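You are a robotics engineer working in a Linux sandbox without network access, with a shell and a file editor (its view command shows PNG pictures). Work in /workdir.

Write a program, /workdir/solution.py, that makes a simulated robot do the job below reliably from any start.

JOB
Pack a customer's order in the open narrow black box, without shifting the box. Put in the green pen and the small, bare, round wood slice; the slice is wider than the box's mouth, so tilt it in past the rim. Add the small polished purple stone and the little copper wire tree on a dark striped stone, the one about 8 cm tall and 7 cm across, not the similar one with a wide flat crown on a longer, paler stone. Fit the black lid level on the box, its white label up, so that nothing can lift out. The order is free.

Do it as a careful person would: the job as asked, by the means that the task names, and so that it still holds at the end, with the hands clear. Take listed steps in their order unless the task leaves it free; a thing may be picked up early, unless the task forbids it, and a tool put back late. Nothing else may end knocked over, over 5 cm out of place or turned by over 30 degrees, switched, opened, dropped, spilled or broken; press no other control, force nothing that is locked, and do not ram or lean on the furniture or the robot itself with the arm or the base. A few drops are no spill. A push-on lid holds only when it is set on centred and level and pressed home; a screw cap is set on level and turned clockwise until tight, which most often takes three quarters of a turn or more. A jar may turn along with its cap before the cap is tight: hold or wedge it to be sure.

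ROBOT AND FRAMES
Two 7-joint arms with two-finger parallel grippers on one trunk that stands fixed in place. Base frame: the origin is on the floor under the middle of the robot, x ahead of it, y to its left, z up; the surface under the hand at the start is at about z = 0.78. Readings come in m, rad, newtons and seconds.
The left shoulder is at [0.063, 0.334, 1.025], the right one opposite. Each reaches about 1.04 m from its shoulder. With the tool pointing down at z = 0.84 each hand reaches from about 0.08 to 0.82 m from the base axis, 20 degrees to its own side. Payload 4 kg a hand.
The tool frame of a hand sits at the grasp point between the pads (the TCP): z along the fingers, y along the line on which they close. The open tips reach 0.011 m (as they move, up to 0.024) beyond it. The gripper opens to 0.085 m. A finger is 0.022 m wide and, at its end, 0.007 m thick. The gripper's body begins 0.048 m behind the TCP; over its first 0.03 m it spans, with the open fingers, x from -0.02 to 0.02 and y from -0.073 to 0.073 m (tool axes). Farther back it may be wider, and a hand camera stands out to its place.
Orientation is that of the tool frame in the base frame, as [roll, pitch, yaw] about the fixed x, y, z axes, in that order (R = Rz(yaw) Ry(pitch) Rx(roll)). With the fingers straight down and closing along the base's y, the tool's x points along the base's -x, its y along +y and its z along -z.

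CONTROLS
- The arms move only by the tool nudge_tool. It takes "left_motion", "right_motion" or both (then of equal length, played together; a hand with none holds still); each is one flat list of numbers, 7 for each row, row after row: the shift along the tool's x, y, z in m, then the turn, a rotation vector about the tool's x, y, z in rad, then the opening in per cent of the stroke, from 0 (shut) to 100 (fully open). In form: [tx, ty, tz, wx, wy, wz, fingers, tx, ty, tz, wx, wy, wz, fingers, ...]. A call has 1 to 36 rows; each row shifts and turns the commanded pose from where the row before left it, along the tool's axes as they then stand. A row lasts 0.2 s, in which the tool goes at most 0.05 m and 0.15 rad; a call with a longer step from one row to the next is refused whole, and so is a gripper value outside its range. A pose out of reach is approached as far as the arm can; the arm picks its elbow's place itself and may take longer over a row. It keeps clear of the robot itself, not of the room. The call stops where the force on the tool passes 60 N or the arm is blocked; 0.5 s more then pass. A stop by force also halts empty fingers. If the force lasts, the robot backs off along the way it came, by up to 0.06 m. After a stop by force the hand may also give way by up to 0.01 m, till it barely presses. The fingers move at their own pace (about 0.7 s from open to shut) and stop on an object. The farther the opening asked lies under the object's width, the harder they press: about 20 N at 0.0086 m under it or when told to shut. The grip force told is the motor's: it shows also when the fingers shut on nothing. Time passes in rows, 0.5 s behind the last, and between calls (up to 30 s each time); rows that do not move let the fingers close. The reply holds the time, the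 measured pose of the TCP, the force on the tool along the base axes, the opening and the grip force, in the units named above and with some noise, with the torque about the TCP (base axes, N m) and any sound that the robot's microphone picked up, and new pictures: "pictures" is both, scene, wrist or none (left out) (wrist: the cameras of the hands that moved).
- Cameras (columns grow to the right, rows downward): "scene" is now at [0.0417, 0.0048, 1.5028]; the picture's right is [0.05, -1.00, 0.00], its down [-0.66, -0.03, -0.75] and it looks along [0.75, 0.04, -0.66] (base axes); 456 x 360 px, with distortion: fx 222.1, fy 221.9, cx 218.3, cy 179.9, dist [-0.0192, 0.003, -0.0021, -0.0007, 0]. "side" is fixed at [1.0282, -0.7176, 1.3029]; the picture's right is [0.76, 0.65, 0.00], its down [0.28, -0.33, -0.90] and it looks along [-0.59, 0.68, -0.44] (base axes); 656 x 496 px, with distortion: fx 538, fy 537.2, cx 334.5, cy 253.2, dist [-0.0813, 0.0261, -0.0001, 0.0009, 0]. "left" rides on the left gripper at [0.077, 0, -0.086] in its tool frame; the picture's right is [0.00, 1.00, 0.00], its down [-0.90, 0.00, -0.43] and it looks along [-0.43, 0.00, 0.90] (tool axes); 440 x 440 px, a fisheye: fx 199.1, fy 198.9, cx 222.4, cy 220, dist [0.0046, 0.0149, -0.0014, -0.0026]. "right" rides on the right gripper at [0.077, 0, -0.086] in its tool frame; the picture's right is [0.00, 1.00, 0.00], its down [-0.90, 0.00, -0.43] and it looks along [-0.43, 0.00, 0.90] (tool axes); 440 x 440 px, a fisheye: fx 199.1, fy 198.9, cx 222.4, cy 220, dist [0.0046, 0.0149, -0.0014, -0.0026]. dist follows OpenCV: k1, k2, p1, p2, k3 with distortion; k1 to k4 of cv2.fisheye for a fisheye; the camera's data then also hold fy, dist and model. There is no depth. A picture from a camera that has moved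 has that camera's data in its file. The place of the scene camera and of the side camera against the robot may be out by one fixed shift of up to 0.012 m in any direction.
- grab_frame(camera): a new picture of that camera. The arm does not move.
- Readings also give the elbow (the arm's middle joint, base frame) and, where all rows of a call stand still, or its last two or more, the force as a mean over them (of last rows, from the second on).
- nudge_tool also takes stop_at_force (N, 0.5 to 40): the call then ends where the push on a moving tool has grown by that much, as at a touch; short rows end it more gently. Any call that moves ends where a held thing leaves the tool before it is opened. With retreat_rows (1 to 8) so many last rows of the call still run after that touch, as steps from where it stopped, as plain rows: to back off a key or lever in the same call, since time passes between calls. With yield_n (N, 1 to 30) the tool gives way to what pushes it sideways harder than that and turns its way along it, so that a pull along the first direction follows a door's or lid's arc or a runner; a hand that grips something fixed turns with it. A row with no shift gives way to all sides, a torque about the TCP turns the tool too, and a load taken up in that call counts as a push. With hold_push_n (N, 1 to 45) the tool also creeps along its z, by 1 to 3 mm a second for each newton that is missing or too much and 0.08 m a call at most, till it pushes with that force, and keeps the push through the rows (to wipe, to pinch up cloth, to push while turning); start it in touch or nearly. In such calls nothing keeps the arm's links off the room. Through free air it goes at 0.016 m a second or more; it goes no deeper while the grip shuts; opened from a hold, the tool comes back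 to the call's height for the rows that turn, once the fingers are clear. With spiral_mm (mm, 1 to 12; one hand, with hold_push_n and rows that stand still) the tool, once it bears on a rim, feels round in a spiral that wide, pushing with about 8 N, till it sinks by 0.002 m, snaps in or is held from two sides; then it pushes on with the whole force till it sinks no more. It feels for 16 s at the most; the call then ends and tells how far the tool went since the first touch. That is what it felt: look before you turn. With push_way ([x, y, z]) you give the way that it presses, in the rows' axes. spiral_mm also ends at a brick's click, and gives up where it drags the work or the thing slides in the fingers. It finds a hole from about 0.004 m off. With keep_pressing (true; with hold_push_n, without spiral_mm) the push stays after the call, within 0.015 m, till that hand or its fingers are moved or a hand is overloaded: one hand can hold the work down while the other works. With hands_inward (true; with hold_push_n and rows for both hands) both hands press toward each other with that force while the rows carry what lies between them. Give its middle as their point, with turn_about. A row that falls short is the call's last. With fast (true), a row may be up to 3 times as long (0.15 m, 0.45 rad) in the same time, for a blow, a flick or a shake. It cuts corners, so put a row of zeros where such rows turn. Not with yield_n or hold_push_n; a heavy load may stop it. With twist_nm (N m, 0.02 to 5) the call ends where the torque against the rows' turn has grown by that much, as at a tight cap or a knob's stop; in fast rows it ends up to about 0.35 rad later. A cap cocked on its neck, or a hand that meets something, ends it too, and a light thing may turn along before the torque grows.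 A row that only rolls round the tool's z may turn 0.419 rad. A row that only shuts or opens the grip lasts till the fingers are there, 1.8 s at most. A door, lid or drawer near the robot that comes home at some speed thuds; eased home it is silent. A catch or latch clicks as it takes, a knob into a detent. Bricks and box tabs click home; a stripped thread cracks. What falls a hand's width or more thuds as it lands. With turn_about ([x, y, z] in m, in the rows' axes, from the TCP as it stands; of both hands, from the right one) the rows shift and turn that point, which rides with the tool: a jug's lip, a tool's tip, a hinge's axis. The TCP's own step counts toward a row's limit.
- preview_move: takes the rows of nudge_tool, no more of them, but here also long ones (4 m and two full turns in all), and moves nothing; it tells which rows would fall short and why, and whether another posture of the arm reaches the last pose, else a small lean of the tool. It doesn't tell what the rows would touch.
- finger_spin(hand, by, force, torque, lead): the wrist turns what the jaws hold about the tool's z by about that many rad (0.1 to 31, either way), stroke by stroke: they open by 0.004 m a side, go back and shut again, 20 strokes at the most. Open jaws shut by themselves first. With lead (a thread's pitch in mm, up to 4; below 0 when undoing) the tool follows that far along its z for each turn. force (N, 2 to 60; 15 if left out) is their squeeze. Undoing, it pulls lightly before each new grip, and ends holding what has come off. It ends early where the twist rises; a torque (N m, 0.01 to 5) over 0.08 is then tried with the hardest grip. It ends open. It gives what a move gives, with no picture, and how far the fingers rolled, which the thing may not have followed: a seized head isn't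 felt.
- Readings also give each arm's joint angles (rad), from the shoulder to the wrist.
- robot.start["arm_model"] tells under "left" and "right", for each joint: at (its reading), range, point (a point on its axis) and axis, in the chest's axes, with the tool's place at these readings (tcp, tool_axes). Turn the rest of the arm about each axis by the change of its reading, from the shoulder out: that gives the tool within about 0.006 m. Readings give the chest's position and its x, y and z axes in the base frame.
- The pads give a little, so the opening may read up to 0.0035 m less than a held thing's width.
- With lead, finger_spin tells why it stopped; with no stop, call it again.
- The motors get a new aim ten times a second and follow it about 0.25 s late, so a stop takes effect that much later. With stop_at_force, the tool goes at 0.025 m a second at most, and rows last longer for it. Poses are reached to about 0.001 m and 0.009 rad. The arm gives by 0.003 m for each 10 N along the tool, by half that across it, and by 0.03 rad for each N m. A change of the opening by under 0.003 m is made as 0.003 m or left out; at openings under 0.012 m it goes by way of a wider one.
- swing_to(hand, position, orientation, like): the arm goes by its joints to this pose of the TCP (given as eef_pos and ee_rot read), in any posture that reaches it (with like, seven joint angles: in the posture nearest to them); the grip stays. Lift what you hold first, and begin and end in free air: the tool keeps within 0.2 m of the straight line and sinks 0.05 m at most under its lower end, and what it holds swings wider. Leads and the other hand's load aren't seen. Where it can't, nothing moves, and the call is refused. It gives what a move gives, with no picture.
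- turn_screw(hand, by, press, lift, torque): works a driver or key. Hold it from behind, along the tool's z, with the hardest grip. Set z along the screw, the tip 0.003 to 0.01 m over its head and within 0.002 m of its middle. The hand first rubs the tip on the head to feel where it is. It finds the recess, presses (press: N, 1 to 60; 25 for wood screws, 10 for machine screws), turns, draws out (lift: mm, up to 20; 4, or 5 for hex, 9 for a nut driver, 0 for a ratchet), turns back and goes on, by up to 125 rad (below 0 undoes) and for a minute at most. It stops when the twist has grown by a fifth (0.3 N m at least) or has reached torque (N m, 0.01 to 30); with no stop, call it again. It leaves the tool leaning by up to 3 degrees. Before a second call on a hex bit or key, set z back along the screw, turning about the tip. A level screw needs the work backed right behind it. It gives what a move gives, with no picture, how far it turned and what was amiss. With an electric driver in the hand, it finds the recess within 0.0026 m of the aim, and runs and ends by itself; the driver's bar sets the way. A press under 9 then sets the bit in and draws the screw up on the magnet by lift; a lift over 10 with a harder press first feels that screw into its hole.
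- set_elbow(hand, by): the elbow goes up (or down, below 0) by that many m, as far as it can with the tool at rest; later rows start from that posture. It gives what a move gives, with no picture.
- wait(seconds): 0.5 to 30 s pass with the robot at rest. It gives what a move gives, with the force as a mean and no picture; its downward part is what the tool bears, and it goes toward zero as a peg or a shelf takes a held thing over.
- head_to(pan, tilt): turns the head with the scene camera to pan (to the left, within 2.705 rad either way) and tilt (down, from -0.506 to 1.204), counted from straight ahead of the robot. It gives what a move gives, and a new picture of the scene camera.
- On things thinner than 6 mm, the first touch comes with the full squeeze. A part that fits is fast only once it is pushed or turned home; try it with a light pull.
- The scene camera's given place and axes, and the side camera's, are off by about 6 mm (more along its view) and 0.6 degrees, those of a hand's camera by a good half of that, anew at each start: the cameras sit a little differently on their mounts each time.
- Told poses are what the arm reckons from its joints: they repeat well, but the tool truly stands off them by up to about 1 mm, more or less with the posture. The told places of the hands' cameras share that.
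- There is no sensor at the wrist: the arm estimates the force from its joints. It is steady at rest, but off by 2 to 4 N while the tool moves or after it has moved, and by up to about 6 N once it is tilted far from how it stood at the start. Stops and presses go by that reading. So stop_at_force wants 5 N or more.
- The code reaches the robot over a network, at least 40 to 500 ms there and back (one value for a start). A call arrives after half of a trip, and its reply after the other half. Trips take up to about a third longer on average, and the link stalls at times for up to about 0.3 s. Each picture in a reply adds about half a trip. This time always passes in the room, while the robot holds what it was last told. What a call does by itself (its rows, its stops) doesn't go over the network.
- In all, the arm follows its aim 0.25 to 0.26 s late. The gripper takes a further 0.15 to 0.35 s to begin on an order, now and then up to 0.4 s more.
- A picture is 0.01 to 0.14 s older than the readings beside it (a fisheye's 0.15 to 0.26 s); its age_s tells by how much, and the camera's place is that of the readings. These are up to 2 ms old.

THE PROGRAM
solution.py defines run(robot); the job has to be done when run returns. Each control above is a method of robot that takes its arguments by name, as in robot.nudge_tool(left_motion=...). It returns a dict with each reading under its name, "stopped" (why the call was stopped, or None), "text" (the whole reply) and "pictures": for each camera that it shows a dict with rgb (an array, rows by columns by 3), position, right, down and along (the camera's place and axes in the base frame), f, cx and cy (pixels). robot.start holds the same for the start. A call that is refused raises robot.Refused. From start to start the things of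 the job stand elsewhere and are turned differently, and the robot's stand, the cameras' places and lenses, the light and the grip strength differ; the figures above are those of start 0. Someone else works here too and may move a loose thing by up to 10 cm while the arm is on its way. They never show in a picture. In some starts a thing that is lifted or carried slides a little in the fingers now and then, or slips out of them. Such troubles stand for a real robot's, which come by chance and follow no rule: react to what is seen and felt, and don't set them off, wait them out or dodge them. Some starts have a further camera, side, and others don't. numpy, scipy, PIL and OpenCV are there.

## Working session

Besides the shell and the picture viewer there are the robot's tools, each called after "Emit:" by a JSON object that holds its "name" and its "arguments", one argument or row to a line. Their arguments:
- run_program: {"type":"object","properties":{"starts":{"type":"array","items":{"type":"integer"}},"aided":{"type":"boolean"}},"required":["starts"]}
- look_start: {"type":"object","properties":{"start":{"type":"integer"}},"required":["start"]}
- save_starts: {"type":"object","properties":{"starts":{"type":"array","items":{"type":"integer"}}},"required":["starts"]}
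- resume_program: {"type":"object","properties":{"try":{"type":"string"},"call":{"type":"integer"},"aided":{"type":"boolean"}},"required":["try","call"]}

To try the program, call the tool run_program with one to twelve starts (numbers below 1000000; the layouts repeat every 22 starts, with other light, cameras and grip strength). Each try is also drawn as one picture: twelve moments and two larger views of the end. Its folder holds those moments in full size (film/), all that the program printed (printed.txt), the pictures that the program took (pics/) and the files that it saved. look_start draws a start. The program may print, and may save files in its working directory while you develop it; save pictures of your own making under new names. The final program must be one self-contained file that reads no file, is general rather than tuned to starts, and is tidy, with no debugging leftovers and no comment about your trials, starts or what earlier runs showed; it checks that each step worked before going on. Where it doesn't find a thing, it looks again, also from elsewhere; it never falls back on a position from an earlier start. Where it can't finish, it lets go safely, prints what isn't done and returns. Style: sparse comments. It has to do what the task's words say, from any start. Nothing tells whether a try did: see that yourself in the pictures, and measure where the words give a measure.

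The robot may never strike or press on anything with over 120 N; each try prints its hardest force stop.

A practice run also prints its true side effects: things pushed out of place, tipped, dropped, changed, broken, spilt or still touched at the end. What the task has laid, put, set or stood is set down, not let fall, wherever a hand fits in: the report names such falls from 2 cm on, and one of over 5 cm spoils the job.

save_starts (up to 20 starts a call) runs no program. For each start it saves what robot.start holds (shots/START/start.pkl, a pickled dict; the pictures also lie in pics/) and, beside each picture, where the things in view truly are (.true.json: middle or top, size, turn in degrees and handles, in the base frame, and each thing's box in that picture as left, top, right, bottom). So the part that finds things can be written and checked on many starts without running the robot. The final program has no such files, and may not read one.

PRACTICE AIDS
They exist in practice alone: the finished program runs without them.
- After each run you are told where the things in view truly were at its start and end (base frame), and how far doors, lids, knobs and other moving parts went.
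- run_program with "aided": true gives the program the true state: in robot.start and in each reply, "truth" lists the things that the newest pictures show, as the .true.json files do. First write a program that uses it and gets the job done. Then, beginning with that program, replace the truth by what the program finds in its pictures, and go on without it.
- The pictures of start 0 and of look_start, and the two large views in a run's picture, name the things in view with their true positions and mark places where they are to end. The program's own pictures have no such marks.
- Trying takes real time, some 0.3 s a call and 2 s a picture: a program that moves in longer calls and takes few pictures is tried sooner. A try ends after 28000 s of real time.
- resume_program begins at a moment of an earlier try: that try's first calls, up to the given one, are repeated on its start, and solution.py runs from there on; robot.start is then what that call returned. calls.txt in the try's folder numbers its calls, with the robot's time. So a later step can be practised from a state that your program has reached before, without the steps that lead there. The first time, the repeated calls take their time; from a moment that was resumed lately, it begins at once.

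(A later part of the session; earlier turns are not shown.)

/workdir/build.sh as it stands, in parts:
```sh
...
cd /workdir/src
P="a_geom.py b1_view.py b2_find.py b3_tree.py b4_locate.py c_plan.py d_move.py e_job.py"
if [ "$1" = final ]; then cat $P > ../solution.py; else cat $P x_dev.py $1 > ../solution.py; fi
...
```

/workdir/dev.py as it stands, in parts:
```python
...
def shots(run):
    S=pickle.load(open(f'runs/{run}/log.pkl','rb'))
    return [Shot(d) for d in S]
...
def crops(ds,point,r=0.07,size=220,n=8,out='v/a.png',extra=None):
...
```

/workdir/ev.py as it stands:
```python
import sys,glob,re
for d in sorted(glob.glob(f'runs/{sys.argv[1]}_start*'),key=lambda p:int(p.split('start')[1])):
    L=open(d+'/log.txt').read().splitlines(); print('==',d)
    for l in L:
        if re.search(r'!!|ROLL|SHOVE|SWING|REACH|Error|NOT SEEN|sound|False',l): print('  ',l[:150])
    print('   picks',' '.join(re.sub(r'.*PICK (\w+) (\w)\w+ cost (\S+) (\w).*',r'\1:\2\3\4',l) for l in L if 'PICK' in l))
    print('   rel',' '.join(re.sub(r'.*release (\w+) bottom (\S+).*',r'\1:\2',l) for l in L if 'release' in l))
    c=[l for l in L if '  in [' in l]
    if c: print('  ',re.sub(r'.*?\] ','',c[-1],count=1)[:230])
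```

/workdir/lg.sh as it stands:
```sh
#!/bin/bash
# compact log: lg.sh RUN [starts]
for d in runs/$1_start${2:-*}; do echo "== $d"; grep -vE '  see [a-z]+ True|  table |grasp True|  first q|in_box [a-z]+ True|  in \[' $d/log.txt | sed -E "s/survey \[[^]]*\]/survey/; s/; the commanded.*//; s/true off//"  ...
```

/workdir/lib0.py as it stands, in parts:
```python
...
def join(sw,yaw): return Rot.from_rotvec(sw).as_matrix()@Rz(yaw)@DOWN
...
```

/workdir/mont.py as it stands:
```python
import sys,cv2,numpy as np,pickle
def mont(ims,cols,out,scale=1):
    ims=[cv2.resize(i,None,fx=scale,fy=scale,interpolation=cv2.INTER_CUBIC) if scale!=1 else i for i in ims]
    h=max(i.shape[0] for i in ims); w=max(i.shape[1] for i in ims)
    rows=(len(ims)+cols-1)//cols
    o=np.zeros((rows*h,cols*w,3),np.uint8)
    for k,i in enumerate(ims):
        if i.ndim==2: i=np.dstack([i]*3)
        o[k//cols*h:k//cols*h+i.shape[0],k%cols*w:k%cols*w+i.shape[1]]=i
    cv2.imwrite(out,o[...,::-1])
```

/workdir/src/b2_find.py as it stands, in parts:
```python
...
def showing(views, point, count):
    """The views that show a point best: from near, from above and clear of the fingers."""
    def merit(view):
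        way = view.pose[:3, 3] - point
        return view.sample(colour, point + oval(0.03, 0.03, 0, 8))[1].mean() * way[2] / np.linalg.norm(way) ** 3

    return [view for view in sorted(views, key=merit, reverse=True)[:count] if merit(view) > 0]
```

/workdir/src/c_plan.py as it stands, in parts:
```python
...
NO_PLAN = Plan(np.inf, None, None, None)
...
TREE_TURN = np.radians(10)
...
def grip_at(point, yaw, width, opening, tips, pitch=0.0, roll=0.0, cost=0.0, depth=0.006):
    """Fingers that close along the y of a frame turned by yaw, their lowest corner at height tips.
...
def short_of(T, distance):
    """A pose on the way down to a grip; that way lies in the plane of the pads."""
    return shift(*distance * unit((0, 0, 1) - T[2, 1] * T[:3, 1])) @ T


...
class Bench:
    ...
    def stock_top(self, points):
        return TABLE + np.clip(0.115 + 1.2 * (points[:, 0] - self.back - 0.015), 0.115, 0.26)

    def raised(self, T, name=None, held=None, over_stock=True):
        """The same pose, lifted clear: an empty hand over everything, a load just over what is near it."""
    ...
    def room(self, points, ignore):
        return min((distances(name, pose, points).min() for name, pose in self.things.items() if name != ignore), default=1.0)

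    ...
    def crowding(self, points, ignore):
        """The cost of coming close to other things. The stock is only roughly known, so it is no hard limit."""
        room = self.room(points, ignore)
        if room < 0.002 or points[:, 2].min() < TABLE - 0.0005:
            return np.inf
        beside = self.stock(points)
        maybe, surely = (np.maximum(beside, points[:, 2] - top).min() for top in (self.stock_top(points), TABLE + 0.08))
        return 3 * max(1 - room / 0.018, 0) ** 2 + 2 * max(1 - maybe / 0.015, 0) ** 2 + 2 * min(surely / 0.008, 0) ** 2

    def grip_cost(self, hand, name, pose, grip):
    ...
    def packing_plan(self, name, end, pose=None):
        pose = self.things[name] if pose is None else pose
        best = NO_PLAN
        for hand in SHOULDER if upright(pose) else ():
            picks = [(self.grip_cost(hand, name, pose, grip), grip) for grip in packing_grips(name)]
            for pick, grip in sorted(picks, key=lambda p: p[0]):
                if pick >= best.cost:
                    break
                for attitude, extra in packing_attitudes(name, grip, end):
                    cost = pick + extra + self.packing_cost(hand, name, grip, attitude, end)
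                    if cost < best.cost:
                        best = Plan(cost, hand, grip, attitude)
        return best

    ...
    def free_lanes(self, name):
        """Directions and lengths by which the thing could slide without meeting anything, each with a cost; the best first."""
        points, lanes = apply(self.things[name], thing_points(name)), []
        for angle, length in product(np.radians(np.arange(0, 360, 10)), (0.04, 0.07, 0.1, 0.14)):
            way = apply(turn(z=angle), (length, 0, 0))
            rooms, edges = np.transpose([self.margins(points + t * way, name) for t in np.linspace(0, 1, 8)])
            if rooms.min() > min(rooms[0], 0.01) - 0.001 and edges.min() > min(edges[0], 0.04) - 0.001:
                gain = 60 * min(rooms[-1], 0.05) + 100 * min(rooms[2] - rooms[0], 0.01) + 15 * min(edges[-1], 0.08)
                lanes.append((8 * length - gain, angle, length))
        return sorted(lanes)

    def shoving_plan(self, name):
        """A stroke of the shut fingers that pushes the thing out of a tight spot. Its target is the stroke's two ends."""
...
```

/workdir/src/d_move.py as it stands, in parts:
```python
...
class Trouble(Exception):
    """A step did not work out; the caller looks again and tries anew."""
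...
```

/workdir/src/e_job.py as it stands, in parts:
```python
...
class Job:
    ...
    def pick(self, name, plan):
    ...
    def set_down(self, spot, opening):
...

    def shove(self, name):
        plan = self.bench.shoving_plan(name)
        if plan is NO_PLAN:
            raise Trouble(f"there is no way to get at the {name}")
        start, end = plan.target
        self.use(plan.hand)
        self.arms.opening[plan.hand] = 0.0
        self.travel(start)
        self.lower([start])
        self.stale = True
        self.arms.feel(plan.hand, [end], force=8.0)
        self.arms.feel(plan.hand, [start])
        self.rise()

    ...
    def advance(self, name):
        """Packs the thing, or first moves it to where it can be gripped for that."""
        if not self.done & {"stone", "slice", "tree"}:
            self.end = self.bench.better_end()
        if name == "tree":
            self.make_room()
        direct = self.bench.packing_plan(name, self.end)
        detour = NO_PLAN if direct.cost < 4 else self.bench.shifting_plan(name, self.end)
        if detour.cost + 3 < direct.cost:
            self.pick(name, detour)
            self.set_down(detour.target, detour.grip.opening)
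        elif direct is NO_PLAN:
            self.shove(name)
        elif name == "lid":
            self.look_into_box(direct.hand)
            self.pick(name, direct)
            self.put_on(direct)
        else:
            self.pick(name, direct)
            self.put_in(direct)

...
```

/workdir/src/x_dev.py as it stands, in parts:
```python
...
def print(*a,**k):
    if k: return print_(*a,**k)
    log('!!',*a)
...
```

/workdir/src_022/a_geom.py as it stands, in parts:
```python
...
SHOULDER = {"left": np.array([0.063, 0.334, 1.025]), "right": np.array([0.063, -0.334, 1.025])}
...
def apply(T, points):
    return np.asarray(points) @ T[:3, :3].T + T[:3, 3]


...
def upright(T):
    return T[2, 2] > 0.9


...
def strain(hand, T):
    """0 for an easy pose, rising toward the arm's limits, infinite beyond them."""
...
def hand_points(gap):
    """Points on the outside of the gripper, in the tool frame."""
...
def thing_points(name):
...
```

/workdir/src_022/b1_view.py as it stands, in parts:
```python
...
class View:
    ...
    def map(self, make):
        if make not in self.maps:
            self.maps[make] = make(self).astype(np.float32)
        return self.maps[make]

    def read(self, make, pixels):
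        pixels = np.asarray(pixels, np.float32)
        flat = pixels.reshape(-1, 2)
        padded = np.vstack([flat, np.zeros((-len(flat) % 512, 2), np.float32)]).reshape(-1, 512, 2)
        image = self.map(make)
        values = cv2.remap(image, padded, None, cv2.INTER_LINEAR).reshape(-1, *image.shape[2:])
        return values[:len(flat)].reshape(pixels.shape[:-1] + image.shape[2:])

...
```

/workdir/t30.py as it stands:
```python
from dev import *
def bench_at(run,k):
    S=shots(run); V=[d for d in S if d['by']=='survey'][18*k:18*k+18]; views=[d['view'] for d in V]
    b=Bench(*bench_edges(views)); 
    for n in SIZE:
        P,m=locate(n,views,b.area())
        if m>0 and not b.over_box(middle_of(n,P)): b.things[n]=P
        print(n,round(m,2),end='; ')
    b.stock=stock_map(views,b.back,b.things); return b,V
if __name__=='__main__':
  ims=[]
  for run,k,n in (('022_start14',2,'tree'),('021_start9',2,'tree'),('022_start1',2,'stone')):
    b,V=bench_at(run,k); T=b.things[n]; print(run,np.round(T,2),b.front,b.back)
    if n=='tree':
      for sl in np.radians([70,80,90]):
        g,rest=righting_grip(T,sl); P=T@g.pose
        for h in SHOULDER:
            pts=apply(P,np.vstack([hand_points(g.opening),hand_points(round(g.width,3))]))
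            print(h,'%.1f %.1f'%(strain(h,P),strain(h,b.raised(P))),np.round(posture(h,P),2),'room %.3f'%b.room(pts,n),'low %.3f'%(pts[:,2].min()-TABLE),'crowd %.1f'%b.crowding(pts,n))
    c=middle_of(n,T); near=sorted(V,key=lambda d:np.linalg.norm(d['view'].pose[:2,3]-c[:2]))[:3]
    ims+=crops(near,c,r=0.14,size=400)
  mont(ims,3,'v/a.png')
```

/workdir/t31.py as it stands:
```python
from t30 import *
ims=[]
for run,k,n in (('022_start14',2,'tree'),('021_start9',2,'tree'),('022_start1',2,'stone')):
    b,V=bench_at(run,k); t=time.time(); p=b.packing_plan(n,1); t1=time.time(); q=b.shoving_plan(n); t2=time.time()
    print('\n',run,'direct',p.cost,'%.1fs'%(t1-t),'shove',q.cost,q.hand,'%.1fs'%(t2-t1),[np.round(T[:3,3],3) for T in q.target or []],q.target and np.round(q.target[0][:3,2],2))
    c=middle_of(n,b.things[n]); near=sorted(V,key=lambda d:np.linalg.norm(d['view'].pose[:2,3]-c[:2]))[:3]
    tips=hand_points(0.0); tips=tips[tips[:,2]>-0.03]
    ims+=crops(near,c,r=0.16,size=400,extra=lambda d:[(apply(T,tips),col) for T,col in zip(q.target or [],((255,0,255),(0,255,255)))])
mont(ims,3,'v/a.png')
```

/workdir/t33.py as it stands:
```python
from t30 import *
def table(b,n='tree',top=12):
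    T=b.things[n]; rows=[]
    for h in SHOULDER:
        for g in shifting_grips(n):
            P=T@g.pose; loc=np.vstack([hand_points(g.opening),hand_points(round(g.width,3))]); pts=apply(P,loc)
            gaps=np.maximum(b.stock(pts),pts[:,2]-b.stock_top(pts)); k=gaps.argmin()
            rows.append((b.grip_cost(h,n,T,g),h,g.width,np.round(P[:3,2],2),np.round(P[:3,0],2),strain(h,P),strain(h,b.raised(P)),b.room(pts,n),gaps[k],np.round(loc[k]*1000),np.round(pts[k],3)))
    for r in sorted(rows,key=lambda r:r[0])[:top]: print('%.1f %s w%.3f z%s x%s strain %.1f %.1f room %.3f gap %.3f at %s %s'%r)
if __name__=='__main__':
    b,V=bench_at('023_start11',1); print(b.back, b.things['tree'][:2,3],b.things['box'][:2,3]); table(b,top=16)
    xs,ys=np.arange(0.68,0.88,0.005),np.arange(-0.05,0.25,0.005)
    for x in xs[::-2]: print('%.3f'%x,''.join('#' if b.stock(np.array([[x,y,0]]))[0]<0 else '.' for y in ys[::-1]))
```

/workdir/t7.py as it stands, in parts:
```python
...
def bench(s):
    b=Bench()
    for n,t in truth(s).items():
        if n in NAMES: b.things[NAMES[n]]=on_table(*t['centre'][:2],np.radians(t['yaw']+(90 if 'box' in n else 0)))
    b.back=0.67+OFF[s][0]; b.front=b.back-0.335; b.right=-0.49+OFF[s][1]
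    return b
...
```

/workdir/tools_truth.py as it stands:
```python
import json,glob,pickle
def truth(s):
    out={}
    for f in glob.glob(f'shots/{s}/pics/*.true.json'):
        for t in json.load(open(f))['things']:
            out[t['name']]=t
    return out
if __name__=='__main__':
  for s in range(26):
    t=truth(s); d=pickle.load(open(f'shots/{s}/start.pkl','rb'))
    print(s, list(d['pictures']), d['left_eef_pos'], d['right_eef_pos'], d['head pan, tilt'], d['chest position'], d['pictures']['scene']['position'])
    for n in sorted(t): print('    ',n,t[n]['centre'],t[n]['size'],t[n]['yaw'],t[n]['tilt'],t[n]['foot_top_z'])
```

```bash
cd /workdir && cat > t38.py <<'EOF'
from t30 import *
b,V=bench_at('023_start11',1); T=b.things['tree']; print(np.round(b.things['box'],3))
for h in SHOULDER:
  for roll in (0,7,14,21):
    row=[]
    for pitch in (-40,-30,-15,0,15,30,40):
        g=grip_at((-0.007, -0.006), TREE_TURN, 0.045, 0.058, 0.038, np.radians(pitch), np.radians(roll), 0, depth=0.016)[0]; P=T@g.pose
        pts=np.vstack([apply(Q,hand_points(0.058)) for Q in (P,short_of(P,0.015))]); gaps=np.maximum(b.stock(pts),pts[:,2]-b.stock_top(pts))
        row.append('%3.1f/%3.1f r%3.0f s%3.0f'%(strain(h,P),strain(h,b.raised(P)),b.room(pts,'tree')*1000,gaps.min()*1000))
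    print(h[0],'%2d'%roll,' | '.join(row))
EOF
python3 t38.py
```

```text
box 0.15; lid 0.34; pen -1.0; stone -1.0; slice -0.38; tree 0.04; [[ 0.312 -0.95   0.     0.634]
 [ 0.95   0.312  0.     0.059]
 [ 0.     0.     1.     0.78 ]
 [ 0.     0.     0.     1.   ]]
l  0 0.1/0.9 r  2 s-32 | 0.3/inf r  3 s-32 | 0.9/inf r  1 s-34 | inf/inf r  6 s-26 | inf/inf r 11 s-29 | inf/inf r 15 s-38 | inf/inf r 18 s-58
l  7 0.0/0.2 r -0 s-36 | 0.0/0.4 r -1 s-36 | 0.1/inf r -1 s-26 | 0.7/inf r  1 s-15 | inf/inf r  6 s-20 | inf/inf r 11 s-28 | inf/inf r 14 s-49
l 14 0.0/0.0 r -5 s-34 | 0.0/0.0 r -4 s-29 | 0.0/0.2 r -4 s-14 | 0.1/1.0 r -3 s -7 | 0.9/inf r  1 s-16 | inf/inf r  6 s-26 | inf/inf r  8 s-36
l 21 0.6/0.0 r -8 s-29 | 0.1/0.0 r -7 s-19 | 0.0/0.0 r -8 s -5 | 0.0/0.1 r -9 s -5 | 0.3/inf r -4 s -7 | inf/inf r  0 s-24 | inf/inf r  3 s-32
r  0 inf/inf r  2 s-32 | inf/inf r  3 s-32 | inf/inf r  1 s-34 | inf/inf r  6 s-26 | inf/inf r 11 s-29 | inf/inf r 15 s-38 | inf/inf r 18 s-58
r  7 inf/inf r -0 s-36 | inf/inf r -1 s-36 | inf/inf r -1 s-26 | inf/inf r  1 s-15 | inf/inf r  6 s-20 | inf/inf r 11 s-28 | inf/inf r 14 s-49
r 14 inf/inf r -5 s-34 | inf/inf r -4 s-29 | inf/inf r -4 s-14 | inf/inf r -3 s -7 | inf/inf r  1 s-16 | 0.6/inf r  6 s-26 | 0.4/inf r  8 s-36
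r 21 inf/inf r -8 s-29 | inf/inf r -7 s-19 | inf/inf r -8 s -5 | inf/inf r -9 s -5 | 0.4/inf r -4 s -7 | 0.0/0.6 r  0 s-24 | 0.0/0.3 r  3 s-32
```

```bash
cd /workdir && python3 - <<'EOF'
def sub(f,a,b):
    s=open('src/'+f).read(); assert s.count(a)==1,(f,a,s.count(a)); open('src/'+f,'w').write(s.replace(a,b))
sub('c_plan.py','''        if room < 0.002 or points''','''        if room < -0.004 or points''')
sub('c_plan.py','''        return 3 * max(1 - room / 0.018, 0) ** 2 + 2 * max(1 - maybe / 0.015, 0) ** 2 + 2 * min(surely / 0.008, 0) ** 2
''','''        return (3 * max(1 - room / 0.018, 0) ** 2 + 1500 * max(0.003 - room, 0)
                + 2 * max(1 - maybe / 0.015, 0) ** 2 + 2 * min(surely / 0.008, 0) ** 2)
''')
sub('e_job.py','''    def shove(self, name):
        plan = self.bench.shoving_plan(name)
        if plan is NO_PLAN:
            raise Trouble(f"there is no way to get at the {name}")
''','''    def shove(self, plan):
''')
sub('e_job.py','''        if detour.cost + 3 < direct.cost:
            self.pick(name, detour)
            self.set_down(detour.target, detour.grip.opening)
        elif direct is NO_PLAN:
            self.shove(name)
''','''        least = min(direct.cost, detour.cost)
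        push = NO_PLAN if least < 9 else self.bench.shoving_plan(name)
        if push.cost + 9 < least:
            self.shove(push)
        elif detour.cost + 3 < direct.cost:
            self.pick(name, detour)
            self.set_down(detour.target, detour.grip.opening)
        elif direct is NO_PLAN:
            raise Trouble(f"there is no way to grip the {name}")
''')
sub('c_plan.py','''        best = NO_PLAN
        for (cost, angle, length), lean, yaw, aside in product(self.free_lanes(name), leans''','''        best = NO_PLAN
        for (cost, angle, length), lean, yaw, aside in product(self.free_lanes(name)[:30], leans''')
sub('c_plan.py','''        points, lanes = apply(self.things[name], thing_points(name)), []
''','''        points, lanes = apply(self.things[name], thing_points(name)), []
        if upright(self.things[name]) and points[:, 0].mean() > self.back:
            return []
''')
EOF
python3 t33.py | head -4 | cut -c1-170; python3 t31.py; ./build.sh
```

```text
box 0.15; lid 0.34; pen -1.0; stone -1.0; slice -0.38; tree 0.04; 0.7160000000000004 [0.7624 0.0958] [0.63435828 0.0588787 ]
20.5 left w0.045 z[ 0.24  0.02 -0.97] x[-0.09  1.   -0.  ] strain 0.1 1.0 room -0.003 gap -0.007 at [ 14.  58. -25.] [0.804 0.121 0.884]
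20.5 left w0.045 z[ 0.24  0.02 -0.97] x[ 0.09 -1.    0.  ] strain 0.1 1.0 room -0.003 gap -0.007 at [-14. -58. -25.] [0.804 0.121 0.884]
22.6 left w0.045 z[ 0.25 -0.24 -0.94] x[ 0.02 -0.97  0.25] strain 0.0 0.2 room -0.003 gap -0.010 at [-22. -40. -85.] [0.772 0.15  0.931]
box 0.23; lid 0.33; pen -0.23; stone -1.0; slice -0.15; tree 0.22; 
 022_start14 direct inf 0.0s shove 7.329156416353395 left 4.3s [array([0.696, 0.131, 0.809]), array([0.598, 0.015, 0.809])] [ 0.16  0.19 -0.97]
box 0.22; lid 0.33; pen 0.3; stone 0.32; slice 0.26; tree 0.2; 
 021_start9 direct inf 0.0s shove -4.358411270957666 left 4.0s [array([0.525, 0.02 , 0.808]), array([0.544, 0.13 , 0.808])] [-0.  0. -1.]
box 0.28; lid 0.27; pen 0.11; stone 0.3; slice 0.38; tree 0.23; 
 022_start1 direct 4.718360669618114 0.2s shove inf None 4.4s [] None
```

Emit:
{"name": "run_program", "arguments": {
  "starts": [1,11,4,5,9,12,13,15,16,17],
  "aided": true
}}

```text
start 1: the program ran to its end; ended at 546 s after 238 calls; force stops 0; side effects: none; picture: runs/026_start1/film.png
truly, at the start (base frame, m): pen middle [0.502, -0.057, 0.785], turned 137.0 degrees; black packing box middle [0.492, 0.283, 0.828], turned -17.0 degrees; small wood slice middle [0.63, -0.13, 0.787], turned 175.0 degrees; little copper tree middle [0.665, 0.058, 0.82], turned 1.0 degrees; tumbled amethyst middle [0.45, -0.321, 0.787], turned -99.0 degrees; black packing box lid middle [0.5, 0.111, 0.794], turned -78.0 degrees; trailing bead plant middle [0.753, 0.253, 0.837], turned -90.0 degrees; flat copper tree middle [0.758, 0.139, 0.821], turned -90.0 degrees; lacy copper tree middle [0.801, 0.361, 0.846], turned -90.0 degrees
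truly, at the end (base frame, m): pen middle [0.48, 0.285, 0.788], turned 60.0 degrees; black packing box middle [0.491, 0.282, 0.828], turned -17.0 degrees; small wood slice middle [0.495, 0.311, 0.814], turned 137.0 degrees; little copper tree middle [0.484, 0.237, 0.826], turned 43.0 degrees; tumbled amethyst middle [0.495, 0.338, 0.796], turned 49.0 degrees; black packing box lid middle [0.492, 0.281, 0.866], turned -17.0 degrees

start 11: the program ran to its end; ended at 953 s after 406 calls; force stops 0; side effects: none; picture: runs/026_start11/film.png
truly, at the start (base frame, m): pen middle [0.617, -0.209, 0.785], turned 48.0 degrees; black packing box middle [0.627, 0.054, 0.828], turned 164.0 degrees; small wood slice middle [0.59, -0.331, 0.787], turned -17.0 degrees; little copper tree middle [0.761, 0.096, 0.82], turned -90.0 degrees; tumbled amethyst middle [0.667, -0.327, 0.787], turned 7.0 degrees; black packing box lid middle [0.55, 0.384, 0.794], turned -6.0 degrees
truly, at the end (base frame, m): pen middle [0.619, 0.057, 0.79], turned 63.0 degrees; black packing box middle [0.644, 0.051, 0.828], turned 153.0 degrees; small wood slice middle [0.662, 0.079, 0.813], turned -121.0 degrees; little copper tree middle [0.631, 0.017, 0.829], turned 41.0 degrees; tumbled amethyst middle [0.676, 0.105, 0.791], turned 172.0 degrees; black packing box lid middle [0.645, 0.051, 0.866], turned 153.0 degrees

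start 4: the program ran to its end; ended at 267 s after 125 calls; force stops 0; side effects: none; picture: runs/026_start4/film.png
truly, at the start (base frame, m): pen middle [0.537, -0.123, 0.785], turned -94.0 degrees; black packing box middle [0.428, 0.058, 0.828], turned -7.0 degrees; small wood slice middle [0.632, -0.1, 0.787], turned -70.0 degrees; little copper tree middle [0.554, 0.038, 0.82], turned -102.0 degrees; tumbled amethyst middle [0.533, -0.262, 0.787], turned 50.0 degrees; black packing box lid middle [0.58, 0.227, 0.794], turned 136.0 degrees
truly, at the end (base frame, m): pen middle [0.431, 0.063, 0.788], turned -111.0 degrees; black packing box middle [0.427, 0.057, 0.828], turned -8.0 degrees; small wood slice middle [0.423, 0.027, 0.81], turned -118.0 degrees; little copper tree middle [0.428, 0.092, 0.832], turned -119.0 degrees; tumbled amethyst middle [0.416, -0.006, 0.794], turned 26.0 degrees; black packing box lid middle [0.428, 0.057, 0.866], turned 172.0 degrees

start 5: the program ran to its end; ended at 369 s after 144 calls; force stops 0; side effects: none; picture: runs/026_start5/film.png
truly, at the start (base frame, m): pen middle [0.606, -0.251, 0.785], turned 108.0 degrees; black packing box middle [0.633, 0.026, 0.828], turned -147.0 degrees; small wood slice middle [0.474, 0.018, 0.787], turned 138.0 degrees; little copper tree middle [0.811, 0.096, 0.82], turned -90.0 degrees; tumbled amethyst middle [0.668, -0.203, 0.787], turned 72.0 degrees; black packing box lid middle [0.585, 0.255, 0.794], turned 80.0 degrees
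truly, at the end (base frame, m): pen middle [0.625, 0.021, 0.788], turned 108.0 degrees; black packing box middle [0.632, 0.027, 0.828], turned -149.0 degrees; small wood slice middle [0.649, 0.0, 0.809], turned 109.0 degrees; little copper tree middle [0.619, 0.063, 0.832], turned -80.0 degrees; tumbled amethyst middle [0.659, -0.018, 0.791], turned 25.0 degrees; black packing box lid middle [0.632, 0.026, 0.866], turned 31.0 degrees

start 9: the program ran to its end; ended at 531 s after 210 calls; force stops 0; side effects: none; picture: runs/026_start9/film.png
truly, at the start (base frame, m): pen middle [0.5, -0.108, 0.785], turned 49.0 degrees; black packing box middle [0.425, 0.083, 0.828], turned 22.0 degrees; small wood slice middle [0.588, -0.238, 0.787], turned 170.0 degrees; little copper tree middle [0.602, 0.028, 0.82], turned 119.0 degrees; tumbled amethyst middle [0.481, -0.334, 0.787], turned -42.0 degrees; black packing box lid middle [0.559, 0.438, 0.794], turned -104.0 degrees
truly, at the end (base frame, m): pen middle [0.413, 0.074, 0.79], turned -83.0 degrees; black packing box middle [0.425, 0.08, 0.828], turned 21.0 degrees; small wood slice middle [0.415, 0.107, 0.809], turned -77.0 degrees; little copper tree middle [0.446, 0.044, 0.826], turned 80.0 degrees; tumbled amethyst middle [0.392, 0.138, 0.794], turned 60.0 degrees; black packing box lid middle [0.425, 0.08, 0.866], turned -159.0 degrees

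start 12: the program ran to its end; ended at 533 s after 276 calls; force stops 0; side effects: none; picture: runs/026_start12/film.png
truly, at the start (base frame, m): pen middle [0.434, -0.168, 0.785], turned 17.0 degrees; black packing box middle [0.438, 0.058, 0.828], turned -133.0 degrees; small wood slice middle [0.588, -0.223, 0.787], turned 43.0 degrees; little copper tree middle [0.59, 0.043, 0.82], turned -60.0 degrees; tumbled amethyst middle [0.446, -0.283, 0.787], turned -150.0 degrees; black packing box lid middle [0.592, 0.438, 0.794], turned 90.0 degrees
truly, at the end (base frame, m): pen middle [0.422, 0.034, 0.788], turned -51.0 degrees; black packing box middle [0.438, 0.053, 0.828], turned -138.0 degrees; small wood slice middle [0.42, 0.073, 0.81], turned 88.0 degrees; little copper tree middle [0.473, 0.026, 0.825], turned 99.0 degrees; tumbled amethyst middle [0.397, 0.099, 0.791], turned -179.0 degrees; black packing box lid middle [0.439, 0.052, 0.866], turned 42.0 degrees

start 13: the program ran to its end; ended at 310 s after 130 calls; force stops 0; side effects: none; picture: runs/026_start13/film.png
truly, at the start (base frame, m): pen middle [0.427, -0.39, 0.785], turned -83.0 degrees; black packing box middle [0.586, -0.017, 0.828], turned 79.0 degrees; small wood slice middle [0.442, -0.237, 0.787], turned -23.0 degrees; little copper tree middle [0.617, 0.182, 0.82], turned 29.0 degrees; tumbled amethyst middle [0.62, -0.319, 0.787], turned 75.0 degrees; black packing box lid middle [0.416, 0.251, 0.794], turned 176.0 degrees; jade carving middle [0.77, -0.408, 0.854], turned -90.0 degrees; bead lavender pot middle [0.757, -0.327, 0.833], turned -90.0 degrees; amber chip tree middle [0.794, -0.269, 0.862], turned -90.0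 degrees; garnet chip tree middle [0.762, -0.191, 0.821], turned -90.0 degrees; white pitted pebble middle [0.768, -0.409, 0.822], turned -90.0 degrees
truly, at the end (base frame, m): pen middle [0.59, -0.036, 0.788], turned -23.0 degrees; black packing box middle [0.591, -0.018, 0.828], turned 77.0 degrees; small wood slice middle [0.623, -0.024, 0.809], turned 30.0 degrees; little copper tree middle [0.558, -0.006, 0.831], turned -25.0 degrees; tumbled amethyst middle [0.641, -0.031, 0.791], turned -108.0 degrees; black packing box lid middle [0.591, -0.019, 0.866], turned 77.0 degrees

start 15: the program ran to its end; ended at 430 s after 180 calls; force stops 0; side effects: none; picture: runs/026_start15/film.png
truly, at the start (base frame, m): pen middle [0.5, -0.012, 0.785], turned -167.0 degrees; black packing box middle [0.438, 0.138, 0.828], turned -169.0 degrees; small wood slice middle [0.579, -0.341, 0.787], turned -123.0 degrees; little copper tree middle [0.571, 0.213, 0.82], turned -163.0 degrees; tumbled amethyst middle [0.364, -0.263, 0.787], turned -105.0 degrees; black packing box lid middle [0.421, 0.415, 0.794], turned 73.0 degrees
truly, at the end (base frame, m): pen middle [0.433, 0.141, 0.788], turned -101.0 degrees; black packing box middle [0.438, 0.134, 0.828], turned -169.0 degrees; small wood slice middle [0.445, 0.103, 0.811], turned -146.0 degrees; little copper tree middle [0.425, 0.172, 0.831], turned -109.0 degrees; tumbled amethyst middle [0.444, 0.097, 0.791], turned -19.0 degrees; black packing box lid middle [0.439, 0.134, 0.866], turned 11.0 degrees; tree pendant in its resin mould middle [0.705, 0.655, 0.786], turned -90.0 degrees

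start 16: the program ran to its end; ended at 390 s after 151 calls; force stops 0; side effects: none; picture: runs/026_start16/film.png
truly, at the start (base frame, m): pen middle [0.535, -0.051, 0.785], turned -177.0 degrees; black packing box middle [0.501, 0.087, 0.828], turned 166.0 degrees; small wood slice middle [0.661, 0.067, 0.787], turned -100.0 degrees; little copper tree middle [0.811, 0.096, 0.82], turned -90.0 degrees; tumbled amethyst middle [0.675, -0.091, 0.787], turned 141.0 degrees; black packing box lid middle [0.532, 0.271, 0.794], turned 60.0 degrees
truly, at the end (base frame, m): pen middle [0.481, 0.086, 0.788], turned 67.0 degrees; black packing box middle [0.499, 0.084, 0.828], turned 163.0 degrees; small wood slice middle [0.507, 0.111, 0.81], turned -10.0 degrees; little copper tree middle [0.494, 0.041, 0.826], turned 43.0 degrees; tumbled amethyst middle [0.5, 0.149, 0.796], turned 175.0 degrees; black packing box lid middle [0.5, 0.084, 0.866], turned -17.0 degrees

start 17: the program ran to its end; ended at 278 s after 127 calls; force stops 0; side effects: none; picture: runs/026_start17/film.png
truly, at the start (base frame, m): pen middle [0.452, -0.355, 0.785], turned -23.0 degrees; black packing box middle [0.47, 0.231, 0.828], turned 32.0 degrees; small wood slice middle [0.426, -0.047, 0.787], turned 21.0 degrees; little copper tree middle [0.632, 0.056, 0.82], turned -91.0 degrees; tumbled amethyst middle [0.653, -0.103, 0.787], turned 75.0 degrees; black packing box lid middle [0.514, 0.448, 0.794], turned 51.0 degrees; trailing bead plant middle [0.753, 0.253, 0.837], turned -90.0 degrees; lacy copper tree middle [0.801, 0.361, 0.846], turned -90.0 degrees
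truly, at the end (base frame, m): pen middle [0.463, 0.23, 0.789], turned 125.0 degrees; black packing box middle [0.468, 0.227, 0.828], turned 31.0 degrees; small wood slice middle [0.487, 0.199, 0.808], turned -8.0 degrees; little copper tree middle [0.454, 0.263, 0.831], turned -86.0 degrees; tumbled amethyst middle [0.461, 0.202, 0.791], turned 142.0 degrees; black packing box lid middle [0.469, 0.227, 0.866], turned 31.0 degrees
```

```bash
cd /workdir && python3 ev.py 026 | cut -c1-200
```

```text
== runs/026_start1
    90 !! slice: stopped in row 10 (left hand): the held thing left the tool; the commanded pose is now the measured one
   162 !! tree: stopped in row 4 (left hand): the held thing left the tool; the commanded pose is now the measured one
   238 !! The order is packed and the lid is on.
   picks pen:r0.0v pen:l0.0d stone:l0.5d slice:l0.5d slice:l0.3d tree:l0.6v tree:l0.0d tree:l0.3d lid:l0.8d
   rel pen:-1.0 pen:0.5 stone:4.9 slice:18.1 slice:4.0 tree:0.1 tree:19.2 tree:10.4 lid:72.8
   pen [-2, 5] t17 z[0.782, 0.795] | box [-1, -1] t0 z[0.78, 0.877] | slice [29, 4] t51 z[0.779, 0.85] | tree [-37, -4] t6 z[0.789, 0.876] | stone [55, 11] t91 z[0.778, 0.814]
== runs/026_start4
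   125 !! The order is packed and the lid is on.
   picks pen:r0.0d stone:r0.0d slice:l0.0d tree:l0.0d lid:l0.0d
   rel pen:-1.1 stone:13.5 slice:4.1 tree:13.4 lid:72.1
   pen [7, -3] t29 z[0.781, 0.796] | box [1, 0] t0 z[0.78, 0.877] | slice [-29, 1] t38 z[0.775, 0.845] | tree [36, 3] t9 z[0.788, 0.876] | stone [-63, 1] t24 z[0.782, 0.806]
== runs/026_start5
   144 !! The order is packed and the lid is on.
   picks pen:l0.5d stone:r0.6d slice:l0.5d tree:l5.5v tree:r0.7d lid:l0.1d
   rel pen:-2.0 stone:6.9 slice:3.5 tree:1.6 tree:14.3 lid:71.4
   pen [-2, 9] t66 z[0.779, 0.797] | box [-1, 0] t0 z[0.78, 0.877] | slice [-33, 0] t39 z[0.775, 0.845] | tree [36, -7] t11 z[0.786, 0.878] | stone [-54, 0] t0 z[0.784, 0.798]
== runs/026_start9
    74 !! slice: stopped in row 7 (left hand): the held thing left the tool; the commanded pose is now the measured one
   115 !! slice: stopped in row 6 (right hand): the held thing left the tool; the commanded pose is now the measured one
   210 !! The order is packed and the lid is on.
   picks pen:l0.3d stone:r0.0d slice:l0.4d slice:r0.4d slice:r0.4d tree:l0.0d lid:l0.0d
   rel pen:-1.7 stone:15.2 slice:90.7 slice:69.1 slice:4.1 tree:12.4 lid:73.4
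   pen [0, 13] t35 z[0.781, 0.799] | box [1, 0] t0 z[0.78, 0.877] | slice [30, 0] t37 z[0.782, 0.837] | tree [-40, -6] t10 z[0.781, 0.872] | stone [67, 10] t106 z[0.781, 0.807]
== runs/026_start11
    74 !! slice: stopped in row 15 (right hand): the held thing left the tool; the commanded pose is now the measured one
   115 !! slice: stopped in row 5 (right hand): the held thing left the tool; the commanded pose is now the measured one
   168 SHOVE tree None inf None
   194 !! tree: stopped in row 6 (left hand): the held thing left the tool; the commanded pose is now the measured one
   227 SHOVE tree left -3.3 [[0.583, 0.071, 0.81], [0.597, 0.152, 0.81]]
   264 SHOVE tree left -3.8 [[0.592, 0.115, 0.81], [0.601, 0.166, 0.81]]
   308 !! tree: stopped in row 5 (left hand): the held thing left the tool; the commanded pose is now the measured one
   359 !! tree: the tree has moved
   406 !! The order is packed and the lid is on.
   picks pen:r3.4d stone:r3.0d slice:r0.9d slice:r1.2d slice:r1.3d tree:l9.6v tree:l0.0d tree:l7.3v tree:l8.7v tree:l0.6d tree:l0.7d lid:l0.9d
   rel pen:3.8 stone:6.9 slice:18.7 slice:20.9 slice:9.4 tree:3.7 tree:108.2 tree:86.0 tree:1.8 tree:11.1 lid:73.4
   pen [-5, 23] t36 z[0.782, 0.797] | box [2, -1] t0 z[0.78, 0.877] | slice [34, -5] t51 z[0.774, 0.853] | tree [-35, -5] t7 z[0.784, 0.875] | stone [64, -4] t0 z[0.784, 0.798]
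== runs/026_start12
    73 !! slice: stopped in row 7 (left hand): the held thing left the tool; the commanded pose is now the measured one
   115 !! slice: stopped in row 11 (right hand): the held thing left the tool; the commanded pose is now the measured one
   156 !! slice: stopped in row 9 (left hand): the held thing left the tool; the commanded pose is now the measured one
   215 !! tree: stopped in row 36 (left hand): the held thing left the tool; the commanded pose is now the measured one
   276 !! The order is packed and the lid is on.
   picks pen:l0.0d stone:r0.3d slice:l0.3d slice:r0.4d slice:l0.0d slice:l0.1d tree:l0.0d lid:l0.4d
   rel pen:0.0 stone:12.5 slice:83.6 slice:18.3 slice:94.3 slice:6.3 tree:108.5 lid:73.2
   pen [-6, 16] t54 z[0.78, 0.796] | box [-1, 0] t0 z[0.78, 0.877] | slice [31, 1] t38 z[0.775, 0.845] | stone [61, 2] t0 z[0.784, 0.798]
== runs/026_start13
   130 !! The order is packed and the lid is on.
   picks pen:l0.5d stone:r0.0d slice:l0.0d tree:l0.5d lid:r0.6d
   rel pen:-1.1 stone:5.8 slice:4.6 tree:15.4 lid:73.3
   pen [-4, 17] t56 z[0.78, 0.796] | box [-1, 0] t0 z[0.78, 0.877] | slice [-34, -2] t39 z[0.774, 0.844] | tree [33, -6] t14 z[0.786, 0.877] | stone [-53, 1] t0 z[0.784, 0.798]
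== runs/026_start15
    79   inhand slice False q 0.38 gap 0.0675 slid [0, 0, 0] 0° TRUE slide [-1, 0, -1] tilt 62/62
    79 !! slice: the slice has slid in the fingers
   180 !! The order is packed and the lid is on.
   picks pen:l0.1d stone:l0.7d slice:r0.9d slice:l0.1d tree:l0.0d lid:l0.6d
   rel pen:-1.1 stone:6.9 slice:0.1 slice:4.5 tree:13.0 lid:73.7
   pen [10, 3] t51 z[0.78, 0.796] | box [2, -1] t0 z[0.78, 0.877] | slice [-31, -2] t40 z[0.783, 0.838] | tree [41, 5] t12 z[0.786, 0.877] | stone [-35, 0] t0 z[0.784, 0.798]
== runs/026_start16
   105 !! tree: the tree has moved
   151 !! The order is packed and the lid is on.
   picks pen:l2.0d stone:r0.3d slice:l0.3d tree:l7.0v tree:l0.0d tree:l2.4d lid:l0.0d
   rel pen:-2.1 stone:8.3 slice:6.7 tree:0.8 tree:10.9 lid:70.5
   pen [-5, 10] t33 z[0.781, 0.796] | box [0, -1] t0 z[0.78, 0.877] | slice [29, -1] t38 z[0.78, 0.839] | tree [-38, -4] t8 z[0.784, 0.876] | stone [66, 1] t36 z[0.781, 0.807]
== runs/026_start17
   127 !! The order is packed and the lid is on.
   picks pen:l0.2d stone:r1.9d slice:l0.8d tree:l0.0d lid:l0.0d
   rel pen:-1.0 stone:11.7 slice:11.2 tree:12.7 lid:72.5
   pen [5, 1] t31 z[0.78, 0.797] | box [0, -2] t0 z[0.78, 0.877] | slice [-35, -3] t37 z[0.774, 0.842] | tree [38, -8] t14 z[0.782, 0.881] | stone [-18, 17] t0 z[0.784, 0.798]
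```

```bash
cd /workdir && cat > boxtrack.py <<'EOF'
from dev import *
for run in sys.argv[1:]:
    last=None; print(run)
    for s in shots(run):
        t=s['truth'].get('box')
        if t:
            p=np.array([*np.array(t['centre'][:2])*1000,t['yaw']])
            if last is None or np.linalg.norm(p-last)>2.5: print('  ',s['call'],s['by'],s['load'],p.round(0),'tilt',t['tilt']); last=p
EOF
python3 boxtrack.py 026_start11 026_start12 026_start13 026_start15 026_start16 026_start17; W=150 ./lg.sh 026 11 | tail -n +24 | cut -c1-150
cat > t39.py <<'EOF'
from dev import *
S=shots('026_start11'); V=[d for d in S if d['by']=='survey']; ims=[]
for k in range(3,7):
    W=V[18*k:18*k+18]; c=np.array([0.61,0.09,0.8]); vs=[d['view'] for d in W]; best=showing(vs,c,2)
    ims+=crops([W[vs.index(v)] for v in best],c,r=0.15,size=300)
mont(ims,4,'v/a.png')
EOF
python3 t39.py
```

```text
026_start11
   2 survey None [627.  54. 164.] tilt 0
   199 survey None [644.  53. 153.] tilt 0
026_start12
   2 survey None [ 438.   58. -133.] tilt 0
   221 survey None [ 437.   52. -138.] tilt 0
026_start13
   3 survey None [586. -17.  79.] tilt 0
   84 look_into_box None [589. -19.  77.] tilt 0
026_start15
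   2 survey None [ 438.  138. -169.] tilt 0
   136 look_into_box None [ 438.  135. -169.] tilt 0
026_start16
   2 survey None [501.  87. 166.] tilt 0
   139 check_load lid [499.  84. 163.] tilt 0
026_start17
   2 survey None [470. 231.  32.] tilt 0
   115 check_load lid [468. 228.  31.] tilt 0
180   release tree bottom 3.7 gap 0.0445
185 PICK tree left cost 0.0 direct end 1 [0.53 0.16] lean 0 w 65
194    stop: stopped in row 6 (left hand): the held thing left the tool
194 !! tree: stopped in row 6 (left hand): the held thing left the tool
194   release tree bottom 108.2 gap 0.0612
225 survey {'box': [0.642, 0.053], 'lid': [0.55, 0.384], 'tree': [0.592, 0.124]}
227 SHOVE tree left -3.3 [[0.583, 0.071, 0.81], [0.597, 0.152, 0.81]]
262 survey {'box': [0.642, 0.053], 'lid': [0.55, 0.384], 'tree': [0.602, 0.173]}
264 SHOVE tree left -3.8 [[0.592, 0.115, 0.81], [0.601, 0.166, 0.81]]
298 survey {'box': [0.642, 0.053], 'lid': [0.549, 0.384], 'tree': [0.613, 0.193]}
300 PICK tree left cost 7.3 via end 1 [0.613 0.193] lean 70 w 51
308    stop: stopped in row 5 (left hand): the held thing left the tool
308 !! tree: stopped in row 5 (left hand): the held thing left the tool
308   release tree bottom 86.0 gap 0.0473
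339 survey {'box': [0.642, 0.053], 'lid': [0.55, 0.384], 'tree': [0.603, 0.188]}
341 PICK tree left cost 8.7 via end 1 [0.603 0.188] lean 90 w 52
352   release tree bottom 1.8 gap 0.0495
357 PICK tree left cost 0.6 direct end 1 [0.56 0.16] lean 0 w 65
359 !! tree: the tree has moved
363 PICK tree left cost 0.7 direct end 1 [0.545 0.151] lean 8 w 65
374   inhand tree True q 0.85 gap 0.0648 slid [0, 0, -1] 0° TRUE slide [0, 0, 1] tilt 8/9
375   release tree bottom 11.1 gap 0.0648
381 PICK lid left cost 0.9 direct end 1 [0.55  0.384] lean 0 w 75
392   inhand lid True q 0.91 gap 0.0740 slid [0, -1, 0] 0° TRUE slide [1, 0, 1] tilt 0/0
394   inhand lid True q 0.91 gap 0.0747 slid [0, -1, -2] 0° TRUE slide [1, 0, -1] tilt 0/0
394   release lid bottom 73.4 gap 0.0747
405   pressed
405   on q 0.93 ['lid', 'pen', 'slice', 'stone', 'tree'] pen [-6, 22] t36 z[0.782, 0.797] | box [0, -3] t0 z[0.78, 0.877] | slice [33, -6] t51 z[0.774
406 !! The order is packed and the lid is on.
```

View /workdir/v/a.png

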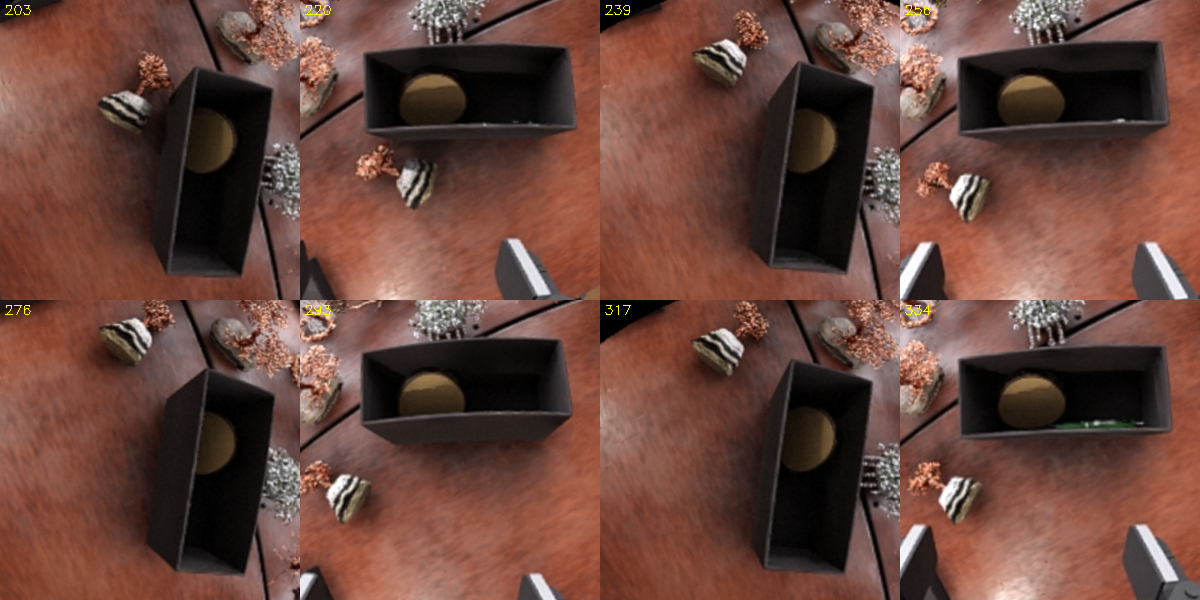

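```bash
cd /workdir && sed -i 's/self.free_lanes(name)\[:30\]/self.free_lanes(name)/' src/c_plan.py && grep -h "inhand slice" runs/026_start*/log.txt | cut -c1-120; cat > t40.py <<'EOF'
from dev import *
S=[s for r in ('026_start15','026_start17','026_start11') for s in shots(r) if s['load']=='slice' and s['by']=='check_load'][:4]
ims=[]
for s in S:
    v=s['view']; ims.append(s['rgb'][120:400,80:360]); 
for s in S:
    ims.append(np.uint8(np.repeat(s['view'].map(pale)[120:400,80:360,None],3,2)*255))
mont(ims,4,'v/a.png')
for s in S: print(s['rgb'][250:270,210:230].reshape(-1,3).mean(0))
EOF
python3 t40.py
```

```text
132   inhand slice True q 0.61 gap 0.0680 slid [0, 1, -1] 0° TRUE slide [-2, 0, -1] tilt 62/62
161   inhand slice True q 0.73 gap 0.0680 slid [0, 1, 0] 0° TRUE slide [0, 0, 0] tilt 62/62
198   inhand slice True q 0.72 gap 0.0680 slid [0, 1, -3] 0° TRUE slide [-1, -1, 0] tilt 62/62
 78   inhand slice True q 0.72 gap 0.0680 slid [0, 0, 0] 0° TRUE slide [1, 1, 1] tilt 61/61
 79   inhand slice False q 0.38 gap 0.0675 slid [0, 0, 0] 0° TRUE slide [-1, 0, -1] tilt 62/62
131   inhand slice True q 0.85 gap 0.0675 slid [0, -1, 0] 0° TRUE slide [0, 1, -1] tilt 62/62
 77   inhand slice True q 0.69 gap 0.0675 slid [2, -1, 0] 0° TRUE slide [0, 0, 3] tilt 61/61
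 78   inhand slice True q 0.74 gap 0.0672 slid [1, -1, 0] 0° TRUE slide [1, 0, 2] tilt 62/62
 76   inhand slice True q 0.73 gap 0.0679 slid [0, 0, 0] 0° TRUE slide [0, 0, 1] tilt 62/62
 76   inhand slice True q 0.75 gap 0.0675 slid [0, -1, 0] 0° TRUE slide [0, -1, 0] tilt 62/62
160   inhand slice True q 0.65 gap 0.0680 slid [0, -1, 0] 0° TRUE slide [1, 2, -1] tilt 61/61
[61.7725 46.1325 28.34  ]
[223.215  184.1575 146.7725]
[252.2625 233.86   200.5175]
[136.8325 108.1025  74.365 ]
```

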